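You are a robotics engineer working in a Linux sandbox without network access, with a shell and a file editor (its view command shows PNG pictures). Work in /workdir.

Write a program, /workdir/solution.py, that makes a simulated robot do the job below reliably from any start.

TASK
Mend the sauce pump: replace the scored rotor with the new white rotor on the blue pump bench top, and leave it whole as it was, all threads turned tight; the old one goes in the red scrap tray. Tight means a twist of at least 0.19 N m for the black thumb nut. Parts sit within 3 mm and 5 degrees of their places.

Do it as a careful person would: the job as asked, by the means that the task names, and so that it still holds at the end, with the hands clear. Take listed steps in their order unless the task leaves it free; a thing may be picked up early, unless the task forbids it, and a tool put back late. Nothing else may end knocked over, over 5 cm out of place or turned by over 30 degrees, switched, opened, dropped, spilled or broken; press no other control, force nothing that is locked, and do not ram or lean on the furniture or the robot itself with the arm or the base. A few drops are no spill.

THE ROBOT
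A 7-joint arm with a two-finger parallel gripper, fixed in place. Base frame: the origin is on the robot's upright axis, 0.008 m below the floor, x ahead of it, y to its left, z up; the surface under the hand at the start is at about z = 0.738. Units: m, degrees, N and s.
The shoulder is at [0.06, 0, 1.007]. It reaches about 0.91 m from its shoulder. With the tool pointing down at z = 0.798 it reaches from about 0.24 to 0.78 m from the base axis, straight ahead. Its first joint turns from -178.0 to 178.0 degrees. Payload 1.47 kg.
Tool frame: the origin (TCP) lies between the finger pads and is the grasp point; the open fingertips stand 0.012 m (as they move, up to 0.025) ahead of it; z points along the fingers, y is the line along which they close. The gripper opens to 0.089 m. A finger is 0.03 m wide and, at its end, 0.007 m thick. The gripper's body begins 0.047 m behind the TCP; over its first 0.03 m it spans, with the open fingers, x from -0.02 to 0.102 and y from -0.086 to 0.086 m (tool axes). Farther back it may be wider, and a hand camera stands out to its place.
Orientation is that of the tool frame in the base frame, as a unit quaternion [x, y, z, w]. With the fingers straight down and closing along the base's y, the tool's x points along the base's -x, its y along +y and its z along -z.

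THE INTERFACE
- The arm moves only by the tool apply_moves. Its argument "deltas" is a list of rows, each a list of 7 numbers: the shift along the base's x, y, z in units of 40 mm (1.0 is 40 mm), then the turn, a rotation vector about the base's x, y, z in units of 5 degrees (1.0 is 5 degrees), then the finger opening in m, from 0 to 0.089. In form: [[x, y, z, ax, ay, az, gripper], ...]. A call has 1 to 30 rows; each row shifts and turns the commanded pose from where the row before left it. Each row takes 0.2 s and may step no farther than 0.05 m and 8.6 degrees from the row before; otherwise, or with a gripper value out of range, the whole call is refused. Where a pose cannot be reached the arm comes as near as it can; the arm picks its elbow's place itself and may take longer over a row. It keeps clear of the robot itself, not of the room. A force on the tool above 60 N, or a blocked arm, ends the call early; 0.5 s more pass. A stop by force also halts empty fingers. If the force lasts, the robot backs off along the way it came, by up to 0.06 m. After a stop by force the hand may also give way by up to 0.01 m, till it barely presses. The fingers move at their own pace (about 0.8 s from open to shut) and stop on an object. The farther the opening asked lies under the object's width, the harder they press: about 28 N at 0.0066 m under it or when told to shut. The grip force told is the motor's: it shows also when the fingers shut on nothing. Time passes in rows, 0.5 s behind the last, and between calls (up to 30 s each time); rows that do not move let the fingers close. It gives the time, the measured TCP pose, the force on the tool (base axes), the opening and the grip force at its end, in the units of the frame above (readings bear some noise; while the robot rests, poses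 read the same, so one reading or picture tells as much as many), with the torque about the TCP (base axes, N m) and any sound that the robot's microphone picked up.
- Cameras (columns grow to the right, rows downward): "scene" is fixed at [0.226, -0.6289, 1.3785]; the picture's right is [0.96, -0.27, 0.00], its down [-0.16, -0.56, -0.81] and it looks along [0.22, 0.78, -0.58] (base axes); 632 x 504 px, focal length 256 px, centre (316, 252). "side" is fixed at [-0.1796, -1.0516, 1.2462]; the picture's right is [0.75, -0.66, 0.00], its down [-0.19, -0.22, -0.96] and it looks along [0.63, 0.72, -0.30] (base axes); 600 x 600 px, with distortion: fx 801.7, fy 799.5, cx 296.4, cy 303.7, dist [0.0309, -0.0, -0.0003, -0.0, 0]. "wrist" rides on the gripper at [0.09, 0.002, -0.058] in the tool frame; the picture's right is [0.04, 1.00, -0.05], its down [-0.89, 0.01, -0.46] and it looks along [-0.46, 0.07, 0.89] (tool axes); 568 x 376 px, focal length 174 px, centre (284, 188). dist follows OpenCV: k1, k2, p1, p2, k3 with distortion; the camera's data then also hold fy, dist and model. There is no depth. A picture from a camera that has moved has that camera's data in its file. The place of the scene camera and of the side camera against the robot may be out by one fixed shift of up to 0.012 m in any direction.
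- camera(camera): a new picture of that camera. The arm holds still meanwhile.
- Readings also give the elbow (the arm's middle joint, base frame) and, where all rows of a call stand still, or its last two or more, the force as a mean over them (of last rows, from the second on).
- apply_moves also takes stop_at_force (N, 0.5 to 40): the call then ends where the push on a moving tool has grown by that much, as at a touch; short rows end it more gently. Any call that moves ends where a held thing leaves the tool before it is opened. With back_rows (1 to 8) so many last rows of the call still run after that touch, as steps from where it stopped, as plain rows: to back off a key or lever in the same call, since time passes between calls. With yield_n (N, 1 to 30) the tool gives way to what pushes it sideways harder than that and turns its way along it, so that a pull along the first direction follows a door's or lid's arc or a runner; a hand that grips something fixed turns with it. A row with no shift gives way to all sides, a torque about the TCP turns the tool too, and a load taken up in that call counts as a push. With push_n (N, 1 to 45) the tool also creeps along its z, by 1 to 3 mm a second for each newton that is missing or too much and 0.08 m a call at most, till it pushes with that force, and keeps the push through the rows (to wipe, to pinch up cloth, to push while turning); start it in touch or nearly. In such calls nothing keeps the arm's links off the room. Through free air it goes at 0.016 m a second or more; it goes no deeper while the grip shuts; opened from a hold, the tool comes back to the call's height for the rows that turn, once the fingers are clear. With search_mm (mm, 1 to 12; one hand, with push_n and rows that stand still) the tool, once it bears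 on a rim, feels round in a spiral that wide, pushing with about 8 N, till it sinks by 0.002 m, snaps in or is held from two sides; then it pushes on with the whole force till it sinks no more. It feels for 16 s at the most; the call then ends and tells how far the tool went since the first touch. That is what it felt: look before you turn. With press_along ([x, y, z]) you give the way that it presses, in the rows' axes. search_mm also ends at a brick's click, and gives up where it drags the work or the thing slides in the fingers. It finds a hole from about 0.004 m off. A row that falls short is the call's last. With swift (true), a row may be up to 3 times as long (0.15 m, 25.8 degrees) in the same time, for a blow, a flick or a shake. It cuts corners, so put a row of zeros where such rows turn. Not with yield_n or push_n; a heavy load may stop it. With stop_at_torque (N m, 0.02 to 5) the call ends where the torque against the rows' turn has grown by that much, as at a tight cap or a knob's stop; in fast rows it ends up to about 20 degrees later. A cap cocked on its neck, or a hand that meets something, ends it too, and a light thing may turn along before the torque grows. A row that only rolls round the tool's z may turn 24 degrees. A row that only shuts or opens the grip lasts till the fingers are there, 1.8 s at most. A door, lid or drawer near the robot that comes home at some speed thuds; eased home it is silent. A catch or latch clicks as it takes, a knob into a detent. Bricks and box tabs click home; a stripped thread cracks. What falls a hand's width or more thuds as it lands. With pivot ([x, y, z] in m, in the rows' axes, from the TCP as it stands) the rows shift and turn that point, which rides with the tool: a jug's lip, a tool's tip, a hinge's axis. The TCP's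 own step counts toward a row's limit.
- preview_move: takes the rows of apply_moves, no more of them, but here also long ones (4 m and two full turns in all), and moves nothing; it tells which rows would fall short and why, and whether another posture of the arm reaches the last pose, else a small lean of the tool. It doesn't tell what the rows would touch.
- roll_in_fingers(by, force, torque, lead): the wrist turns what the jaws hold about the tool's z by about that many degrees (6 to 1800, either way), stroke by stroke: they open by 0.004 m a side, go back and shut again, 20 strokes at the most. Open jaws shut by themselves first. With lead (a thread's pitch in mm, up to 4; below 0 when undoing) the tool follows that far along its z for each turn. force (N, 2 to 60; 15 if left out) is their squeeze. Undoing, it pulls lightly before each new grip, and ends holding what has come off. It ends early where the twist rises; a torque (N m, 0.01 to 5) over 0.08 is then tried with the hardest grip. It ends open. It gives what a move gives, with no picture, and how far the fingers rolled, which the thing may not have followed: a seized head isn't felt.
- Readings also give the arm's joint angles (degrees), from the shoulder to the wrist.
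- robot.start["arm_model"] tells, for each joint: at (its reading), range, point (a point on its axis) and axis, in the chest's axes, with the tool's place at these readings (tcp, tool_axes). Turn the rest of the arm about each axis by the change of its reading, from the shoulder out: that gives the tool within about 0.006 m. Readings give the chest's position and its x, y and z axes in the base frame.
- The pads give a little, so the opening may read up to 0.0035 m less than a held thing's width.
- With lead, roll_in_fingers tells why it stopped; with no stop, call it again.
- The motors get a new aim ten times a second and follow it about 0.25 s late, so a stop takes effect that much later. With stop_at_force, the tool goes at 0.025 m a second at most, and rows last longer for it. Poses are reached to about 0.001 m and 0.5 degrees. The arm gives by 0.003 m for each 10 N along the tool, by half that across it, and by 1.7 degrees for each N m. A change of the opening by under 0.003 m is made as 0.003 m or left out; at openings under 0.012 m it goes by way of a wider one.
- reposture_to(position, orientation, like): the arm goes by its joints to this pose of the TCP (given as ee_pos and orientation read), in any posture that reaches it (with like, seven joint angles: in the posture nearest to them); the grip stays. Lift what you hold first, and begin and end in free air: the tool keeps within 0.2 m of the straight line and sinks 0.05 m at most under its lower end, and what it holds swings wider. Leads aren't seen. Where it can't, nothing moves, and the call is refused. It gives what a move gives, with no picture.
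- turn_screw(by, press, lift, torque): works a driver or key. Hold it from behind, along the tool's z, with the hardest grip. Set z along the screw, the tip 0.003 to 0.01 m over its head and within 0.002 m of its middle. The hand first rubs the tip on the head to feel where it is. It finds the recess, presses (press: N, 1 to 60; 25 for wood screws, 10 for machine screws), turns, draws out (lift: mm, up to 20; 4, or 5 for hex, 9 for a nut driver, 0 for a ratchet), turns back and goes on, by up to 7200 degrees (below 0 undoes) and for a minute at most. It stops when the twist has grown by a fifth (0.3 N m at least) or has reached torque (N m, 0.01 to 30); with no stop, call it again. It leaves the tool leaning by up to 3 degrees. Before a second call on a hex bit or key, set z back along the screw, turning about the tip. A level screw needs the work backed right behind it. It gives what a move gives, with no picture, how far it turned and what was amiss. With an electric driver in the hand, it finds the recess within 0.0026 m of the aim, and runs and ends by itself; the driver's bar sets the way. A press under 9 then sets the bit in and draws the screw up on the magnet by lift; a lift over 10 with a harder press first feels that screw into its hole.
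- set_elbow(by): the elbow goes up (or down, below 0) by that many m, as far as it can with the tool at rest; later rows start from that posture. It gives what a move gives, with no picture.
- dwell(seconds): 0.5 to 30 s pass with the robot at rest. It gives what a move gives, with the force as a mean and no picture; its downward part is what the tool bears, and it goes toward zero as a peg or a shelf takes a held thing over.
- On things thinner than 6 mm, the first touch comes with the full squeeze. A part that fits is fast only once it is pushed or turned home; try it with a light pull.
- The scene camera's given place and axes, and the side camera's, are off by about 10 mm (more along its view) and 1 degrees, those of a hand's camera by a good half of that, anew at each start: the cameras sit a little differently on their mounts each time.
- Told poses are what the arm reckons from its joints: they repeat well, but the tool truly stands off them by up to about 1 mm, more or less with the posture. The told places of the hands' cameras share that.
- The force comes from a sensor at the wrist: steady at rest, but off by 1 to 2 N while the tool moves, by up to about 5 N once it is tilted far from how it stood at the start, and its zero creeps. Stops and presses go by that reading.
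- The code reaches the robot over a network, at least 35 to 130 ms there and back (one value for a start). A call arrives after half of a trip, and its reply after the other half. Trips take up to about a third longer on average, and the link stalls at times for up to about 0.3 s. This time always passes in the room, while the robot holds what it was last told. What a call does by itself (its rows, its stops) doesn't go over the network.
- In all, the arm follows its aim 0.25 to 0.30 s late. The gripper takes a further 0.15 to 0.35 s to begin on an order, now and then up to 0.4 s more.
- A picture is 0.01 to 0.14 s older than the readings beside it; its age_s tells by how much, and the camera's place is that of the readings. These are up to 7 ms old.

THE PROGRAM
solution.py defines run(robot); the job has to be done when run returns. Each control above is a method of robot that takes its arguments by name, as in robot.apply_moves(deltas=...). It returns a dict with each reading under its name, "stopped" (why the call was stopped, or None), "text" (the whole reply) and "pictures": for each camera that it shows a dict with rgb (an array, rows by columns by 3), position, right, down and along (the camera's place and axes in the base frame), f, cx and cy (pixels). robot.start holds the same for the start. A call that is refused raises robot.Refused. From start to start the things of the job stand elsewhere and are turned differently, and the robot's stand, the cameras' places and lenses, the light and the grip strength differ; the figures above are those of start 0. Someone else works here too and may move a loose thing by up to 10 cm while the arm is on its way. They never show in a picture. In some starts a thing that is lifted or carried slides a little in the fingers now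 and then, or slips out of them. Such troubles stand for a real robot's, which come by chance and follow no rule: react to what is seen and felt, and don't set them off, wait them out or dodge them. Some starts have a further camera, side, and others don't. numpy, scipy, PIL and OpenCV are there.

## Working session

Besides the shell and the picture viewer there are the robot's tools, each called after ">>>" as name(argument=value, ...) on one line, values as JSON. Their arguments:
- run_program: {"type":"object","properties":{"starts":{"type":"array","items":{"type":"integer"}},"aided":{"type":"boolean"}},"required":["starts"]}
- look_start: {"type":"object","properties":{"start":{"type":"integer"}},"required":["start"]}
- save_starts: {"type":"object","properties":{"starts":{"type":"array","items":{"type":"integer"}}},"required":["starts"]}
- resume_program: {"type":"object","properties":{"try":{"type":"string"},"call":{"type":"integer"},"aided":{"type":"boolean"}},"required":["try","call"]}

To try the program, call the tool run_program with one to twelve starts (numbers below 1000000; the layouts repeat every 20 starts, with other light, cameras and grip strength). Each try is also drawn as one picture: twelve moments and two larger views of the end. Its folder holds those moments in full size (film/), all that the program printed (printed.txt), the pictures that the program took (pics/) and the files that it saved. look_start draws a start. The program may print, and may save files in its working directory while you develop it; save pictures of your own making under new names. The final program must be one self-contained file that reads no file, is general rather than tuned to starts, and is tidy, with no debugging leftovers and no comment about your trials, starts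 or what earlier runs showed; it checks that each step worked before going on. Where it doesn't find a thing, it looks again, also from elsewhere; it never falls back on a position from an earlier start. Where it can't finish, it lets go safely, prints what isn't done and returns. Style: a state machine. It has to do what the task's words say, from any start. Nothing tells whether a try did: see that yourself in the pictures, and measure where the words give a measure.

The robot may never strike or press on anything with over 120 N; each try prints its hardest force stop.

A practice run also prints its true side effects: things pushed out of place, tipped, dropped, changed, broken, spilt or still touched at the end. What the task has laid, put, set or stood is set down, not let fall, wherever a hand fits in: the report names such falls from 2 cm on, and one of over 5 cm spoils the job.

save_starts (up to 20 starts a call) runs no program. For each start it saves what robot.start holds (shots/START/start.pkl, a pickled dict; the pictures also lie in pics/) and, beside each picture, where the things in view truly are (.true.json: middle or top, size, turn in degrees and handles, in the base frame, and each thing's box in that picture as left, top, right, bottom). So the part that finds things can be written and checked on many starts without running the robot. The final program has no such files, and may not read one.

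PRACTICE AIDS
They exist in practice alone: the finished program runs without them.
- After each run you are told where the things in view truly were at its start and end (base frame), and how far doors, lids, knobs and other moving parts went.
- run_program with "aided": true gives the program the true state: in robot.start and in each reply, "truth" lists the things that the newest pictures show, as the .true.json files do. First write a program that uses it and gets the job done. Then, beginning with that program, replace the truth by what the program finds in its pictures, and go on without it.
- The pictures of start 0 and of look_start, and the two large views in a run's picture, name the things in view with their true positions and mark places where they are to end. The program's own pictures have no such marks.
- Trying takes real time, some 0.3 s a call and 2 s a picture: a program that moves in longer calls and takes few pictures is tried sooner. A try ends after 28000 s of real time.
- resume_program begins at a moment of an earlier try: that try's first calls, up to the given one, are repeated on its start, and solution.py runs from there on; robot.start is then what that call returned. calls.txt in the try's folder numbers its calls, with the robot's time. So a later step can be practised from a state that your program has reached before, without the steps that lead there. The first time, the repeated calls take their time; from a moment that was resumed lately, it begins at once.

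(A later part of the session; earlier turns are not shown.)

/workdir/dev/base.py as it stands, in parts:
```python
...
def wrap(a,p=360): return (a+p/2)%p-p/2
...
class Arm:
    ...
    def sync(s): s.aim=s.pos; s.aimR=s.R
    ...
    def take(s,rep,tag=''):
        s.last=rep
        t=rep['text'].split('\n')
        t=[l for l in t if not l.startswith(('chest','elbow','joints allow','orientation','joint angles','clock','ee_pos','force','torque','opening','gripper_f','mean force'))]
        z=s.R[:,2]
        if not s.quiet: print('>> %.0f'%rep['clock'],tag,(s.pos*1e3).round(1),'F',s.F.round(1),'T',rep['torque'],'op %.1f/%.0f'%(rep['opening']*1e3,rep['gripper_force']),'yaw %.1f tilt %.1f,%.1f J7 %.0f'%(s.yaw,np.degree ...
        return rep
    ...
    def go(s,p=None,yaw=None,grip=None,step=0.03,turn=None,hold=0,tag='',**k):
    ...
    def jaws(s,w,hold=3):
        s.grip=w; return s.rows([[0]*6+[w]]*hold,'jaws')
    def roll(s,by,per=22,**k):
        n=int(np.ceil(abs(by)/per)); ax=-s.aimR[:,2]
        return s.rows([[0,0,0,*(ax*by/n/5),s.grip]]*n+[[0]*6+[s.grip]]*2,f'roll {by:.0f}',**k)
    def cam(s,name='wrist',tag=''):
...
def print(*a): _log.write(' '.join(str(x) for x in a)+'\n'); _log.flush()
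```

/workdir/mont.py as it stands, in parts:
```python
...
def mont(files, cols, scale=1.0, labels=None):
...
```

```bash
cd /workdir; cat > dev/e11.py <<'E'
def run(robot):
    a=Arm(robot); a.quiet=True
    T=robot.start['truth']
    nuts=[t for t in T if 'nut' in t['name']]
    n=np.array(min(nuts,key=lambda t:t['centre'][2])['centre'])
    a.go([n[0],n[1],1.0],turn=a.j7); a.go([n[0],n[1],n[2]+0.06],grip=0.045); a.go([n[0],n[1],n[2]+0.0185]); a.jaws(0)
    y0=a.yaw
    def rep(tag):
        tq=[a.last['torque'][2]]+[robot.dwell(seconds=0.5)['torque'][2] for k in range(2)]
        a.cam(tag='x'); t=min([t for t in a.truth if 'nut' in t['name']],key=lambda t:np.linalg.norm(np.array(t['centre'])-n))
        print(tag,'tool %.1f'%wrap(a.yaw-y0),'nut',t['yaw'],tq,a.last['opening'],a.last['gripper_force'],a.last.get('heard',''),(a.last['stopped'] or '')[:60])
    rep('0')
    for k in range(8):
        a.roll(3,per=3); rep('loosen')
    a.roll(60,per=10); rep('loosen')
    a.roll(-120,per=6,stop_at_torque=0.1); rep('stop')
    for k in range(12):
        a.roll(-4,per=2); rep('tighten')
    a.roll(90,per=10); rep('loosen')
    a.jaws(0.04)
    a.quiet=False; a.take(robot.roll_in_fingers(by=360,force=30,torque=0.27,lead=1.25)); a.quiet=True; a.sync(); rep('rif')
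    a.jaws(0); y0=a.yaw
    for k in range(6):
        a.roll(3,per=3); rep('loosen')
E
cat dev/base.py dev/e11.py > solution.py
```

```text
(no output)
```

>>> run_program(starts=[6,8], aided=true)

```text
start 6: the program ran to its end; ended at 147 s after 129 calls; force stops 0; side effects: pump nut left is still touched; picture: runs/014_start6/film.png
truly, at the start (base frame, m): white rotor middle [0.482, -0.002, 0.754], turned 141.0 degrees; pump cover middle [0.65, 0.061, 0.846], turned -89.0 degrees; black thumb nut middle [0.648, 0.145, 0.849], turned -89.0 degrees; black thumb nut middle [0.652, -0.023, 0.849], turned -89.0 degrees; scrap tray top [0.627, -0.162, 0.743], turned 137.0 degrees
truly, at the end (base frame, m): white rotor middle [0.482, -0.002, 0.754], turned 141.0 degrees; pump cover middle [0.65, 0.061, 0.846], turned -89.0 degrees; black thumb nut middle [0.648, 0.145, 0.849], turned -87.0 degrees; black thumb nut middle [0.652, -0.023, 0.849], turned -89.0 degrees; scrap tray top [0.627, -0.162, 0.743], turned 137.0 degrees; leaflet middle [0.898, 0.027, 0.872], turned -87.0 degrees; red scrap tray middle [0.627, -0.162, 0.754], turned 137.0 degrees

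start 8: the program ran to its end; ended at 150 s after 129 calls; force stops 0; side effects: pump nut left is still touched; picture: runs/014_start8/film.png
truly, at the start (base frame, m): white rotor middle [0.561, -0.435, 0.743], turned 73.0 degrees; pump cover middle [0.56, 0.006, 0.835], turned -89.0 degrees; black thumb nut middle [0.558, 0.09, 0.838], turned -89.0 degrees; black thumb nut middle [0.562, -0.078, 0.838], turned -89.0 degrees; scrap tray top [0.459, -0.208, 0.732], turned -27.0 degrees; red scrap tray middle [0.459, -0.208, 0.743], turned -27.0 degrees; red peg middle [0.491, -0.64, 0.737], turned -16.0 degrees
truly, at the end (base frame, m): white rotor middle [0.561, -0.435, 0.743], turned 73.0 degrees; pump cover middle [0.56, 0.006, 0.835], turned -89.0 degrees; black thumb nut middle [0.558, 0.09, 0.838], turned -83.0 degrees; black thumb nut middle [0.562, -0.078, 0.838], turned -89.0 degrees; scrap tray top [0.459, -0.208, 0.732], turned -27.0 degrees; leaflet middle [0.8, 0.098, 0.861], turned -84.0 degrees; red scrap tray middle [0.459, -0.208, 0.743], turned -27.0 degrees
```

```bash
cd /workdir; for R in $(ls -d runs/* | tail -2); do echo $R; cat $R/log.txt | cut -c1-230; done
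```

```text
runs/014_start6
0 tool 0.0 nut -88.0 [0.1, 0.15, 0.14] 0.03 28.5  
loosen tool 2.9 nut -86.0 [-0.09, -0.08, -0.08] 0.03 27.7  
loosen tool 5.7 nut -83.0 [0.0, 0.0, -0.01] 0.03 27.6  
loosen tool 8.8 nut -80.0 [-0.02, -0.02, -0.01] 0.03 28.5  
loosen tool 12.1 nut -76.0 [0.0, -0.02, -0.01] 0.03 28.2  
loosen tool 14.8 nut -74.0 [-0.02, -0.01, -0.01] 0.03 28.2  
loosen tool 17.9 nut -70.0 [-0.02, -0.02, -0.01] 0.03 27.7  
loosen tool 21.1 nut -67.0 [0.0, -0.01, -0.01] 0.03 27.8  
loosen tool 23.6 nut -65.0 [0.0, -0.01, -0.01] 0.03 28.3  
loosen tool 84.0 nut -4.0 [-0.02, -0.02, -0.01] 0.03 28.0  
stop tool -0.8 nut -89.0 [-0.15, 0.11, 0.13] 0.03 28.2  stopped in row 16: the torque grew by the amount asked; the 
tighten tool -4.3 nut -92.0 [-0.08, -0.16, 0.07] 0.03 28.2  
tighten tool -8.2 nut -96.0 [0.22, 0.05, -0.17] 0.03 27.1  
tighten tool -12.3 nut -99.0 [-0.17, -0.18, -0.03] 0.03 27.4  
tighten tool -16.0 nut -102.0 [0.24, 0.05, 0.02] 0.0296 28.4  
tighten tool -20.0 nut -104.0 [0.14, 0.07, -0.15] 0.0296 27.7  
tighten tool -23.9 nut -104.0 [0.32, 0.17, -0.13] 0.0296 27.7  
tighten tool -28.0 nut -105.0 [0.13, 0.24, 0.18] 0.0292 27.6  
tighten tool -31.9 nut -108.0 [0.45, 0.09, 0.03] 0.0292 27.8  
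tighten tool -35.8 nut -111.0 [0.17, 0.16, 0.08] 0.0288 28.3  
tighten tool -39.7 nut -113.0 [0.26, 0.0, 0.25] 0.0288 27.2  
tighten tool -43.5 nut -116.0 [0.34, 0.1, 0.06] 0.0292 28.1  
tighten tool -47.3 nut -119.0 [0.62, 0.45, 0.11] 0.0292 28.0  
loosen tool 42.0 nut -34.0 [0.0, -0.01, -0.01] 0.0292 27.5  
>> 120  [647.9 145.3 865.9] F [0.2 0.2 0.5] T [0.01, 0.04, 0.0] op 44.0/0 yaw 91.3 tilt -0.2,-0.0 J7 70 fingers rolled: 63.0 | strokes: 3 | stopped: the twist at the wrist rose to the torque asked for
rif tool -29.0 nut -105.0 [0.0, 0.0, 0.0] 0.044 0.1  the twist at the wrist rose to the torque asked for
loosen tool 2.8 nut -103.0 [-0.33, -0.28, -0.32] 0.0292 27.9  
loosen tool 6.0 nut -99.0 [-0.26, -0.23, 0.1] 0.0292 27.4  
loosen tool 9.3 nut -96.0 [-0.12, -0.11, -0.12] 0.0292 27.9  
loosen tool 11.9 nut -93.0 [-0.05, -0.18, 0.16] 0.0292 27.9  
loosen tool 15.0 nut -90.0 [0.13, -0.15, 0.14] 0.0288 27.5  
loosen tool 18.1 nut -87.0 [-0.05, 0.13, -0.11] 0.0288 27.9  
runs/014_start8
0 tool 0.0 nut -89.0 [-0.08, 0.03, -0.01] 0.0293 27.2  
loosen tool 2.9 nut -85.0 [-0.02, -0.08, 0.0] 0.0293 28.1  
loosen tool 6.2 nut -82.0 [0.0, 0.01, 0.01] 0.0293 28.0  
loosen tool 9.0 nut -79.0 [0.0, -0.01, 0.02] 0.0293 28.6  
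loosen tool 11.9 nut -77.0 [-0.01, 0.01, -0.01] 0.0293 28.4  
loosen tool 15.2 nut -73.0 [0.0, -0.01, -0.02] 0.0293 28.2  
loosen tool 18.1 nut -70.0 [0.0, -0.01, -0.01] 0.0293 27.7  
loosen tool 20.8 nut -67.0 [-0.02, -0.03, -0.01] 0.0293 27.5  
loosen tool 24.1 nut -64.0 [-0.01, -0.02, -0.01] 0.0293 27.9  
loosen tool 84.3 nut -4.0 [0.01, 0.0, -0.01] 0.0293 28.1  
stop tool -1.0 nut -88.0 [-0.13, 0.13, -0.12] 0.0293 28.0  stopped in row 16: the torque grew by the amount asked; the 
tighten tool -4.7 nut -92.0 [-0.16, 0.0, 0.0] 0.0293 27.8  
tighten tool -8.4 nut -95.0 [-0.04, 0.2, -0.11] 0.0293 27.8  
tighten tool -12.5 nut -99.0 [0.07, -0.01, 0.19] 0.0287 27.3  
tighten tool -16.5 nut -102.0 [0.04, -0.04, 0.04] 0.0287 27.5  
tighten tool -20.2 nut -105.0 [0.21, 0.01, 0.18] 0.0287 27.8  
tighten tool -24.0 nut -108.0 [0.53, 0.12, 0.15] 0.0287 27.9  
tighten tool -28.0 nut -111.0 [0.29, 0.3, 0.09] 0.0293 27.6  
tighten tool -31.8 nut -114.0 [0.49, 0.35, 0.23] 0.0293 27.5  
tighten tool -35.8 nut -117.0 [0.62, 0.35, 0.15] 0.0293 27.6  
tighten tool -39.9 nut -117.0 [0.43, 0.15, 0.08] 0.0296 28.1  
tighten tool -43.9 nut -117.0 [0.44, 0.29, 0.13] 0.0296 28.1  
tighten tool -48.0 nut -117.0 [0.4, 0.17, 0.05] 0.0299 27.9  
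loosen tool 41.5 nut -45.0 [-0.02, -0.01, -0.01] 0.0287 27.8  
>> 124  [558.2  90.  854.2] F [-0.2  0.1  0.2] T [-0.01, -0.02, 0.0] op 44.1/0 yaw -174.4 tilt 0.0,-0.2 J7 10 fingers rolled: 40.0 | strokes: 2 | stopped: the twist at the wrist rose to the torque asked for
rif tool 45.9 nut -100.0 [0.0, 0.0, 0.0] 0.0441 0.0  the twist at the wrist rose to the torque asked for
loosen tool 2.6 nut -98.0 [-0.27, 0.15, 0.16] 0.0287 28.2  
loosen tool 5.9 nut -94.0 [-0.04, 0.01, 0.01] 0.0287 27.7  
loosen tool 9.0 nut -91.0 [-0.02, 0.0, -0.01] 0.0287 28.2  
loosen tool 12.0 nut -88.0 [-0.12, -0.01, -0.02] 0.0287 28.3  
loosen tool 15.1 nut -85.0 [0.05, -0.01, 0.0] 0.0287 28.1  
loosen tool 17.9 nut -83.0 [-0.01, -0.01, -0.01] 0.0287 27.9  
```

```bash
cd /workdir && ls && cat dev/base.py && cat t1.py mont.py pk.py && ls runs
```

```text
dev
mont.py
pics
pk.py
runs
shots
solution.py
start0
t0.py
t1.py
t2.py
v
import numpy as np, pickle
from scipy.spatial.transform import Rotation as Rot

def down(yaw):
    c,s=np.cos(np.radians(yaw)),np.sin(np.radians(yaw))
    return np.array([[-c,-s,0],[-s,c,0],[0,0,-1.]]).T
def wrap(a,p=360): return (a+p/2)%p-p/2
def tip(w): return 0.012+np.sqrt(0.055**2-(0.035465-(0.0889-w)/2)**2)-0.04204
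def unit(a): return np.array([np.cos(np.radians(a)),np.sin(np.radians(a)),0])

class Arm:
    def __init__(s,robot):
        s.r=robot; s.last=robot.start if 'ee_pos' in robot.start and robot.start['clock']==0 else robot.dwell(seconds=0.5)
        s.grip=s.last['opening'] if s.last['gripper_force']<3 else 0; s.n=0
        s.grip=min(s.grip,0.089)
        s.sync(); s.quiet=False
    def sync(s): s.aim=s.pos; s.aimR=s.R
    @property
    def pos(s): return np.array(s.last['ee_pos'])
    @property
    def R(s): return Rot.from_quat(s.last['orientation']).as_matrix()
    @property
    def yaw(s):
        x=s.R[:,0]; return np.degrees(np.arctan2(-x[1],-x[0]))
    @property
    def j7(s): return s.last['joint angles'][6]
    @property
    def F(s): return np.array(s.last.get('mean force',s.last['force']))
    def take(s,rep,tag=''):
        s.last=rep
        t=rep['text'].split('\n')
        t=[l for l in t if not l.startswith(('chest','elbow','joints allow','orientation','joint angles','clock','ee_pos','force','torque','opening','gripper_f','mean force'))]
        z=s.R[:,2]
        if not s.quiet: print('>> %.0f'%rep['clock'],tag,(s.pos*1e3).round(1),'F',s.F.round(1),'T',rep['torque'],'op %.1f/%.0f'%(rep['opening']*1e3,rep['gripper_force']),'yaw %.1f tilt %.1f,%.1f J7 %.0f'%(s.yaw,np.degrees(z[0]),np.degrees(z[1]),s.j7),' | '.join(t)[:200])
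        return rep
    def rows(s,rows,tag='',**k):
        rep=s.take(s.r.apply_moves(deltas=[[float(v) for v in r] for r in rows],**k),tag)
        if rep['stopped'] or 'push_n' in k or 'yield_n' in k: s.sync()
        else:
            for r in rows:
                s.aim=s.aim+np.array(r[:3])*0.04; s.aimR=Rot.from_rotvec(np.array(r[3:6])*5,degrees=True).as_matrix()@s.aimR
            if np.linalg.norm(s.F)<2.5:
                s.aim=s.aim+0.4*(s.pos-s.aim)
                s.aimR=Rot.from_rotvec(0.4*Rot.from_matrix(s.R@s.aimR.T).as_rotvec()).as_matrix()@s.aimR
        return rep
    def go(s,p=None,yaw=None,grip=None,step=0.03,turn=None,hold=0,tag='',**k):
        p=s.aim if p is None else np.array(p,float)
        if grip is not None: s.grip=grip
        x=s.aimR[:,0]; y0=np.degrees(np.arctan2(-x[1],-x[0]))
        if turn is None:
            turn=0 if yaw is None else wrap(yaw-y0)
            if s.j7-turn>165: turn+=360
            if s.j7-turn<-165: turn-=360
        tilt=Rot.from_matrix(down(y0)@s.aimR.T).as_rotvec(degrees=True)
        d=p-s.aim
        n=int(max(1,np.ceil(np.linalg.norm(d)/step),np.ceil(abs(turn)/8)))
        rows=[[*(d/n/0.04),0,0,turn/n/5,s.grip] for i in range(n)]
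        rows[0][3]+=tilt[0]/5; rows[0][4]+=tilt[1]/5
        rows+=[[0]*6+[s.grip]]*hold
        for i in range(0,len(rows),30):
            rep=s.rows(rows[i:i+30],tag=f'go {tag}',**k)
            if rep['stopped']: break
        return rep
    def up(s,dz,**k): return s.go(s.aim+[0,0,dz],**k)
    def jaws(s,w,hold=3):
        s.grip=w; return s.rows([[0]*6+[w]]*hold,'jaws')
    def roll(s,by,per=22,**k):
        n=int(np.ceil(abs(by)/per)); ax=-s.aimR[:,2]
        return s.rows([[0,0,0,*(ax*by/n/5),s.grip]]*n+[[0]*6+[s.grip]]*2,f'roll {by:.0f}',**k)
    def cam(s,name='wrist',tag=''):
        rep=s.r.camera(camera=name)
        s.n+=1
        d=dict(rep['pictures'][name]); d['truth']=rep.get('truth'); d['ee_pos']=s.last['ee_pos']; d['orientation']=s.last['orientation']; d['opening']=s.last['opening']
        pickle.dump(d,open(f'p_{tag or s.n}.pkl','wb'))
        s.truth=rep.get('truth') or []
        if not s.quiet: print('cam',name,tag,'; '.join(f"{t['name'].split()[-1]} {t.get('centre')} y{t.get('yaw'):.0f} t{t.get('tilt')}".replace(', ',',') for t in s.truth if 'tray' not in t['name'] and 'leaf' not in t['name']))
        return rep

def unscrew(a,n,z0):
    a.go([n[0],n[1],z0+0.19],turn=a.j7-140,grip=0.045)
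    z=n[2]+0.0185
    for k in range(12):
        a.go([n[0],n[1],z],step=0.015)
        a.jaws(0)
        a.up(0.001)
        a.roll(a.j7+150)
        z+=0.001
        if k>=2:
            r=a.up(0.007,step=0.002,stop_at_force=4,tag='pull')
            if not r['stopped']: a.up(0.05); return True
            a.go([n[0],n[1],z])
        a.jaws(0.04,1)
        a.roll(a.j7-150)
    raise SystemExit('stuck')
def put(a,xy,z0,zc,opening,yaw=None,turn=None):
    a.go([*xy,z0+0.19],yaw=yaw,turn=turn)
    a.go([*xy,zc+0.008])
    a.up(-0.02,step=0.002,stop_at_force=3,tag='touch')
    a.jaws(opening,1)
    a.go([*xy,z0+0.19])
np.set_printoptions(suppress=True)
_log=open('log.txt','w')
def print(*a): _log.write(' '.join(str(x) for x in a)+'\n'); _log.flush()
import pickle, json, numpy as np
from scipy.spatial.transform import Rotation as Rot
def truth(s):
    T={}
    for c in ['scene','wrist','side']:
        try: th=json.load(open(f'shots/{s}/pics/000_{c}.true.json'))['things']
        except: continue
        for t in th:
            l=T.setdefault(t['name'],[])
            if not any(x.get('centre',x.get('top'))==t.get('centre',t.get('top')) for x in l): l.append(t)
    return T
if __name__=='__main__':
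  for s in [x for k in range(20) for x in (k,k+20)]:
    d=pickle.load(open(f'shots/{s}/start.pkl','rb')); T=truth(s)
    sh=np.array(d['chest position'])+np.array(d['chest axes']).T@np.array(d['arm_model']['point'][0])
    R=Rot.from_quat(d['orientation']).as_matrix(); w=d['pictures']['wrist']
    c=np.array(T['pump cover'][0]['centre']); y=np.radians(T['pump cover'][0]['yaw']); M=np.array([[np.cos(y),np.sin(y)],[-np.sin(y),np.cos(y)]])
    r=np.array(T['white rotor'][0]['centre']); t=np.array(T['scrap tray'][0]['top'])
    rad=lambda p: np.hypot(*(p-sh)[:2])
    print(s,sh.round(3),'pump r %.3f rot r %.3f tray r %.3f'%(rad(c),rad(r),rad(t)),'bench %.3f'%(r[2]-.015),'rot',(M@(r-c)[:2]).round(2),T['white rotor'][0]['yaw'],'tray',(M@(t-c)[:2]).round(2),'cam',(R.T@(w['position']-d['ee_pos'])).round(3),'%.0f'%np.degrees(np.arccos((R.T@w['along'])[2])),'f %.0f'%w['f'],'dist' in w, 'dist' in d['pictures']['scene'],'side' in d['pictures'])
import cv2, numpy as np, sys
def mont(files, cols, scale=1.0, labels=None):
    ims=[cv2.imread(f) if isinstance(f,str) else f for f in files]
    ims=[cv2.resize(i,None,fx=scale,fy=scale,interpolation=cv2.INTER_CUBIC if scale>1 else cv2.INTER_AREA) for i in ims]
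    h=max(i.shape[0] for i in ims); w=max(i.shape[1] for i in ims)
    rows=(len(ims)+cols-1)//cols
    out=np.zeros((rows*h,cols*w,3),np.uint8)
    for k,i in enumerate(ims):
        r,c=divmod(k,cols)
        out[r*h:r*h+i.shape[0],c*w:c*w+i.shape[1]]=i
        cv2.putText(out,str(labels[k] if labels else k),(c*w+5,r*h+18),0,0.6,(0,255,255),2)
    return out
import sys,pickle,cv2
from mont import *
R=sys.argv[1]; tags=sys.argv[2].split(','); cols=int(sys.argv[3]); sc=float(sys.argv[4]); box=[int(v) for v in sys.argv[5].split(',')] if len(sys.argv)>5 else [0,0,2000,2000]
cv2.imwrite('v/a.png',mont([pickle.load(open(f'{R}/p_{t}.pkl','rb'))['rgb'][box[1]:box[3],box[0]:box[2],::-1].copy() for t in tags],cols,sc,tags))
002_start0
003_start0
005_start0
006_start0
007_start0
008_start0
009_start0
010_start0
011_start0
012_start0
013_start0
014_start6
014_start8
```

```bash
cd /workdir && cat shots/0/pics/000_scene.true.json | head -150
```

```text
{"time_s": 0.0, "things": [{"name": "white rotor", "centre": [0.569, -0.164, 0.753], "size": [0.067, 0.033, 0.03], "yaw": 20.0, "tilt": 0, "foot_top_z": [0.738, 0.768], "box": [373, 301, 392, 320]}, {"name": "pump cover", "centre": [0.691, -0.149, 0.845], "size": [0.196, 0.092, 0.02], "yaw": -93.0, "tilt": 0, "foot_top_z": [0.835, 0.854], "box": [400, 264, 440, 304]}, {"name": "black thumb nut", "centre": [0.696, -0.065, 0.849], "size": [0.03, 0.03, 0.018], "yaw": 20.0, "tilt": 0, "foot_top_z": [0.84, 0.858], "box": [402, 257, 411, 266]}, {"name": "black thumb nut", "centre": [0.687, -0.233, 0.849], "size": [0.03, 0.03, 0.018], "yaw": 127.0, "tilt": 0, "foot_top_z": [0.84, 0.858], "box": [430, 291, 442, 301]}, {"name": "scrap tray", "top": [0.564, -0.389, 0.742], "size": [0.136, 0.101], "yaw": 124.0}, {"name": "red scrap tray", "centre":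 [0.564, -0.389, 0.753], "size": [0.15, 0.115, 0.03], "yaw": 124.0, "tilt": 0, "foot_top_z": [0.738, 0.768], "box": [388, 343, 463, 415]}]}
```

```bash
cd /workdir && python -c "
from mont import *
cv2.imwrite('v/a.png',mont([f'shots/{s}/pics/000_wrist.png' for s in range(0,20)],4,0.7))
cv2.imwrite('v/b.png',mont([f'shots/{s}/pics/000_scene.png' for s in range(0,20)],4,0.65))
"; python t1.py
```

```text
0 [0.06  0.    1.007] pump r 0.648 rot r 0.535 tray r 0.637 bench 0.738 rot [ 0.02 -0.12] 20.0 tray [ 0.25 -0.11] cam [ 0.09   0.001 -0.058] 27 f 174 False False True
20 [ 0.06  -0.     1.007] pump r 0.648 rot r 0.535 tray r 0.637 bench 0.738 rot [ 0.02 -0.12] 20.0 tray [ 0.25 -0.11] cam [ 0.089 -0.008 -0.062] 36 f 180 False False True
1 [0.06  0.    1.007] pump r 0.515 rot r 0.514 tray r 0.399 bench 0.737 rot [ 0.31 -0.11] -119.0 tray [ 0.11 -0.13] cam [ 0.087 -0.    -0.056] 32 f 153 False False True
21 [ 0.06  -0.     1.007] pump r 0.515 rot r 0.514 tray r 0.398 bench 0.737 rot [ 0.31 -0.11] -119.0 tray [ 0.11 -0.13] cam [ 0.092  0.002 -0.059] 31 f 156 False False True
2 [0.06  0.    1.007] pump r 0.631 rot r 0.499 tray r 0.647 bench 0.724 rot [ 0.12 -0.17] 57.0 tray [ 0.22 -0.05] cam [ 0.093  0.001 -0.062] 35 f 156 False False True
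22 [0.06  0.    1.007] pump r 0.631 rot r 0.498 tray r 0.647 bench 0.724 rot [ 0.12 -0.17] 57.0 tray [ 0.22 -0.05] cam [ 0.092  0.001 -0.057] 27 f 161 False False True
3 [ 0.06  -0.     1.007] pump r 0.592 rot r 0.726 tray r 0.648 bench 0.731 rot [ 0.38 -0.11] 52.0 tray [ 0.18 -0.02] cam [ 0.086 -0.002 -0.061] 35 f 164 False False True
23 [ 0.06  -0.     1.007] pump r 0.592 rot r 0.726 tray r 0.648 bench 0.731 rot [ 0.38 -0.11] 52.0 tray [ 0.18 -0.02] cam [ 0.087  0.003 -0.061] 33 f 173 False False True
4 [0.06  0.    1.007] pump r 0.643 rot r 0.634 tray r 0.683 bench 0.726 rot [ 0.19 -0.05] 101.0 tray [ 0.35 -0.08] cam [ 0.09  -0.004 -0.062] 31 f 177 False False True
24 [0.06  0.    1.007] pump r 0.643 rot r 0.634 tray r 0.683 bench 0.726 rot [ 0.19 -0.05] 101.0 tray [ 0.35 -0.08] cam [ 0.086 -0.003 -0.057] 35 f 161 False False True
5 [ 0.06  -0.     1.007] pump r 0.638 rot r 0.751 tray r 0.632 bench 0.725 rot [ 0.34 -0.04] 119.0 tray [ 0.22 -0.1 ] cam [ 0.082  0.002 -0.058] 34 f 172 False False True
25 [ 0.06  -0.     1.007] pump r 0.638 rot r 0.751 tray r 0.632 bench 0.725 rot [ 0.34 -0.04] 119.0 tray [ 0.22 -0.1 ] cam [ 0.091 -0.007 -0.063] 30 f 177 False False True
6 [0.06  0.    1.007] pump r 0.593 rot r 0.422 tray r 0.590 bench 0.739 rot [ 0.06 -0.17] 141.0 tray [ 0.22 -0.03] cam [ 0.092  0.003 -0.059] 35 f 163 False False True
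26 [ 0.06  -0.     1.007] pump r 0.593 rot r 0.422 tray r 0.590 bench 0.739 rot [ 0.06 -0.17] 141.0 tray [ 0.22 -0.03] cam [ 0.088 -0.001 -0.06 ] 33 f 173 False False True
7 [0.06  0.    1.007] pump r 0.592 rot r 0.595 tray r 0.504 bench 0.731 rot [ 0.27 -0.12] 99.0 tray [ 0.13 -0.14] cam [ 0.087  0.001 -0.06 ] 28 f 150 False False True
27 [0.06  0.    1.007] pump r 0.592 rot r 0.595 tray r 0.504 bench 0.731 rot [ 0.27 -0.12] 99.0 tray [ 0.13 -0.14] cam [ 0.084  0.004 -0.059] 35 f 156 False False True
8 [0.06  0.    1.007] pump r 0.500 rot r 0.664 tray r 0.450 bench 0.728 rot [ 0.44 -0.01] 73.0 tray [ 0.21 -0.1 ] cam [ 0.091 -0.003 -0.059] 36 f 150 False False True
28 [ 0.06  -0.     1.007] pump r 0.500 rot r 0.663 tray r 0.450 bench 0.728 rot [ 0.44 -0.01] 73.0 tray [ 0.21 -0.1 ] cam [ 0.092 -0.001 -0.061] 28 f 162 False False True
9 [ 0.06  -0.     1.007] pump r 0.568 rot r 0.550 tray r 0.432 bench 0.724 rot [ 0.14 -0.06] 35.0 tray [ 0.01 -0.14] cam [ 0.085 -0.006 -0.058] 27 f 166 False False True
29 [ 0.06  -0.     1.007] pump r 0.568 rot r 0.550 tray r 0.432 bench 0.724 rot [ 0.14 -0.06] 35.0 tray [ 0.01 -0.14] cam [ 0.091 -0.    -0.058] 30 f 152 False False True
10 [ 0.06  -0.     1.007] pump r 0.632 rot r 0.551 tray r 0.676 bench 0.723 rot [ 0.11 -0.11] -18.0 tray [ 0.33 -0.07] cam [ 0.091 -0.003 -0.059] 34 f 158 False False True
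30 [0.06  0.    1.007] pump r 0.631 rot r 0.550 tray r 0.676 bench 0.723 rot [ 0.11 -0.11] -18.0 tray [ 0.33 -0.07] cam [ 0.092  0.004 -0.057] 29 f 163 False False True
11 [0.06  0.    1.007] pump r 0.615 rot r 0.707 tray r 0.574 bench 0.730 rot [ 0.36 -0.02] 81.0 tray [ 0.19 -0.08] cam [ 0.091 -0.004 -0.063] 28 f 150 False False True
31 [ 0.06  -0.     1.007] pump r 0.615 rot r 0.707 tray r 0.574 bench 0.730 rot [ 0.36 -0.02] 81.0 tray [ 0.19 -0.08] cam [ 0.089  0.002 -0.061] 27 f 165 False False True
12 [ 0.06  -0.     1.007] pump r 0.632 rot r 0.669 tray r 0.654 bench 0.736 rot [0.17 0.  ] 131.0 tray [ 0.31 -0.08] cam [ 0.084 -0.002 -0.058] 30 f 170 False False True
32 [0.06  0.    1.007] pump r 0.632 rot r 0.668 tray r 0.654 bench 0.736 rot [0.17 0.  ] 131.0 tray [ 0.31 -0.08] cam [ 0.091 -0.006 -0.057] 27 f 177 False False True
13 [ 0.06  -0.     1.007] pump r 0.629 rot r 0.465 tray r 0.605 bench 0.740 rot [ 0.19 -0.13] -45.0 tray [0.25 0.01] cam [ 0.091 -0.005 -0.056] 30 f 170 False False True
33 [ 0.06  -0.     1.007] pump r 0.629 rot r 0.465 tray r 0.605 bench 0.740 rot [ 0.19 -0.13] -45.0 tray [0.25 0.01] cam [ 0.088  0.003 -0.061] 35 f 167 False False True
14 [ 0.06  -0.     1.007] pump r 0.578 rot r 0.662 tray r 0.644 bench 0.736 rot [ 0.34 -0.03] 51.0 tray [0.21 0.02] cam [ 0.093 -0.002 -0.062] 35 f 175 False False True
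34 [ 0.06  -0.     1.007] pump r 0.578 rot r 0.662 tray r 0.644 bench 0.736 rot [ 0.34 -0.03] 51.0 tray [0.21 0.02] cam [ 0.087  0.002 -0.062] 31 f 163 False False True
15 [ 0.06  -0.     1.007] pump r 0.656 rot r 0.573 tray r 0.707 bench 0.724 rot [ 0.23 -0.16] -174.0 tray [ 0.22 -0.  ] cam [ 0.09   0.004 -0.061] 33 f 172 False False True
35 [0.06  0.    1.007] pump r 0.656 rot r 0.573 tray r 0.707 bench 0.724 rot [ 0.23 -0.16] -174.0 tray [ 0.22 -0.  ] cam [ 0.093 -0.005 -0.059] 32 f 182 False False True
16 [0.06  0.    1.007] pump r 0.617 rot r 0.695 tray r 0.652 bench 0.729 rot [ 0.36 -0.01] -117.0 tray [0.21 0.01] cam [ 0.089 -0.001 -0.058] 32 f 165 False False True
36 [0.06  0.    1.007] pump r 0.618 rot r 0.695 tray r 0.652 bench 0.729 rot [ 0.36 -0.01] -117.0 tray [0.2  0.01] cam [ 0.091 -0.005 -0.056] 27 f 180 False False True
17 [0.06  0.    1.007] pump r 0.644 rot r 0.679 tray r 0.600 bench 0.736 rot [ 0.37 -0.05] -141.0 tray [ 0.19 -0.06] cam [ 0.09  -0.004 -0.058] 33 f 158 False False True
37 [0.06  0.    1.007] pump r 0.644 rot r 0.679 tray r 0.600 bench 0.736 rot [ 0.37 -0.05] -141.0 tray [ 0.19 -0.06] cam [ 0.09   0.004 -0.057] 29 f 155 False False True
18 [0.06  0.    1.007] pump r 0.649 rot r 0.650 tray r 0.728 bench 0.730 rot [ 0.34 -0.1 ] 72.0 tray [0.22 0.04] cam [ 0.084  0.004 -0.058] 35 f 153 False False True
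38 [0.06  0.    1.007] pump r 0.649 rot r 0.650 tray r 0.728 bench 0.730 rot [ 0.34 -0.1 ] 72.0 tray [0.22 0.04] cam [ 0.084  0.001 -0.058] 31 f 166 False False True
19 [ 0.06  -0.     1.007] pump r 0.525 rot r 0.506 tray r 0.653 bench 0.737 rot [ 0.2  -0.09] -147.0 tray [0.26 0.05] cam [ 0.088  0.    -0.061] 32 f 168 False False True
39 [0.06  0.    1.007] pump r 0.525 rot r 0.506 tray r 0.653 bench 0.737 rot [ 0.2  -0.09] -147.0 tray [0.26 0.05] cam [ 0.088  0.003 -0.057] 33 f 174 False False True
```

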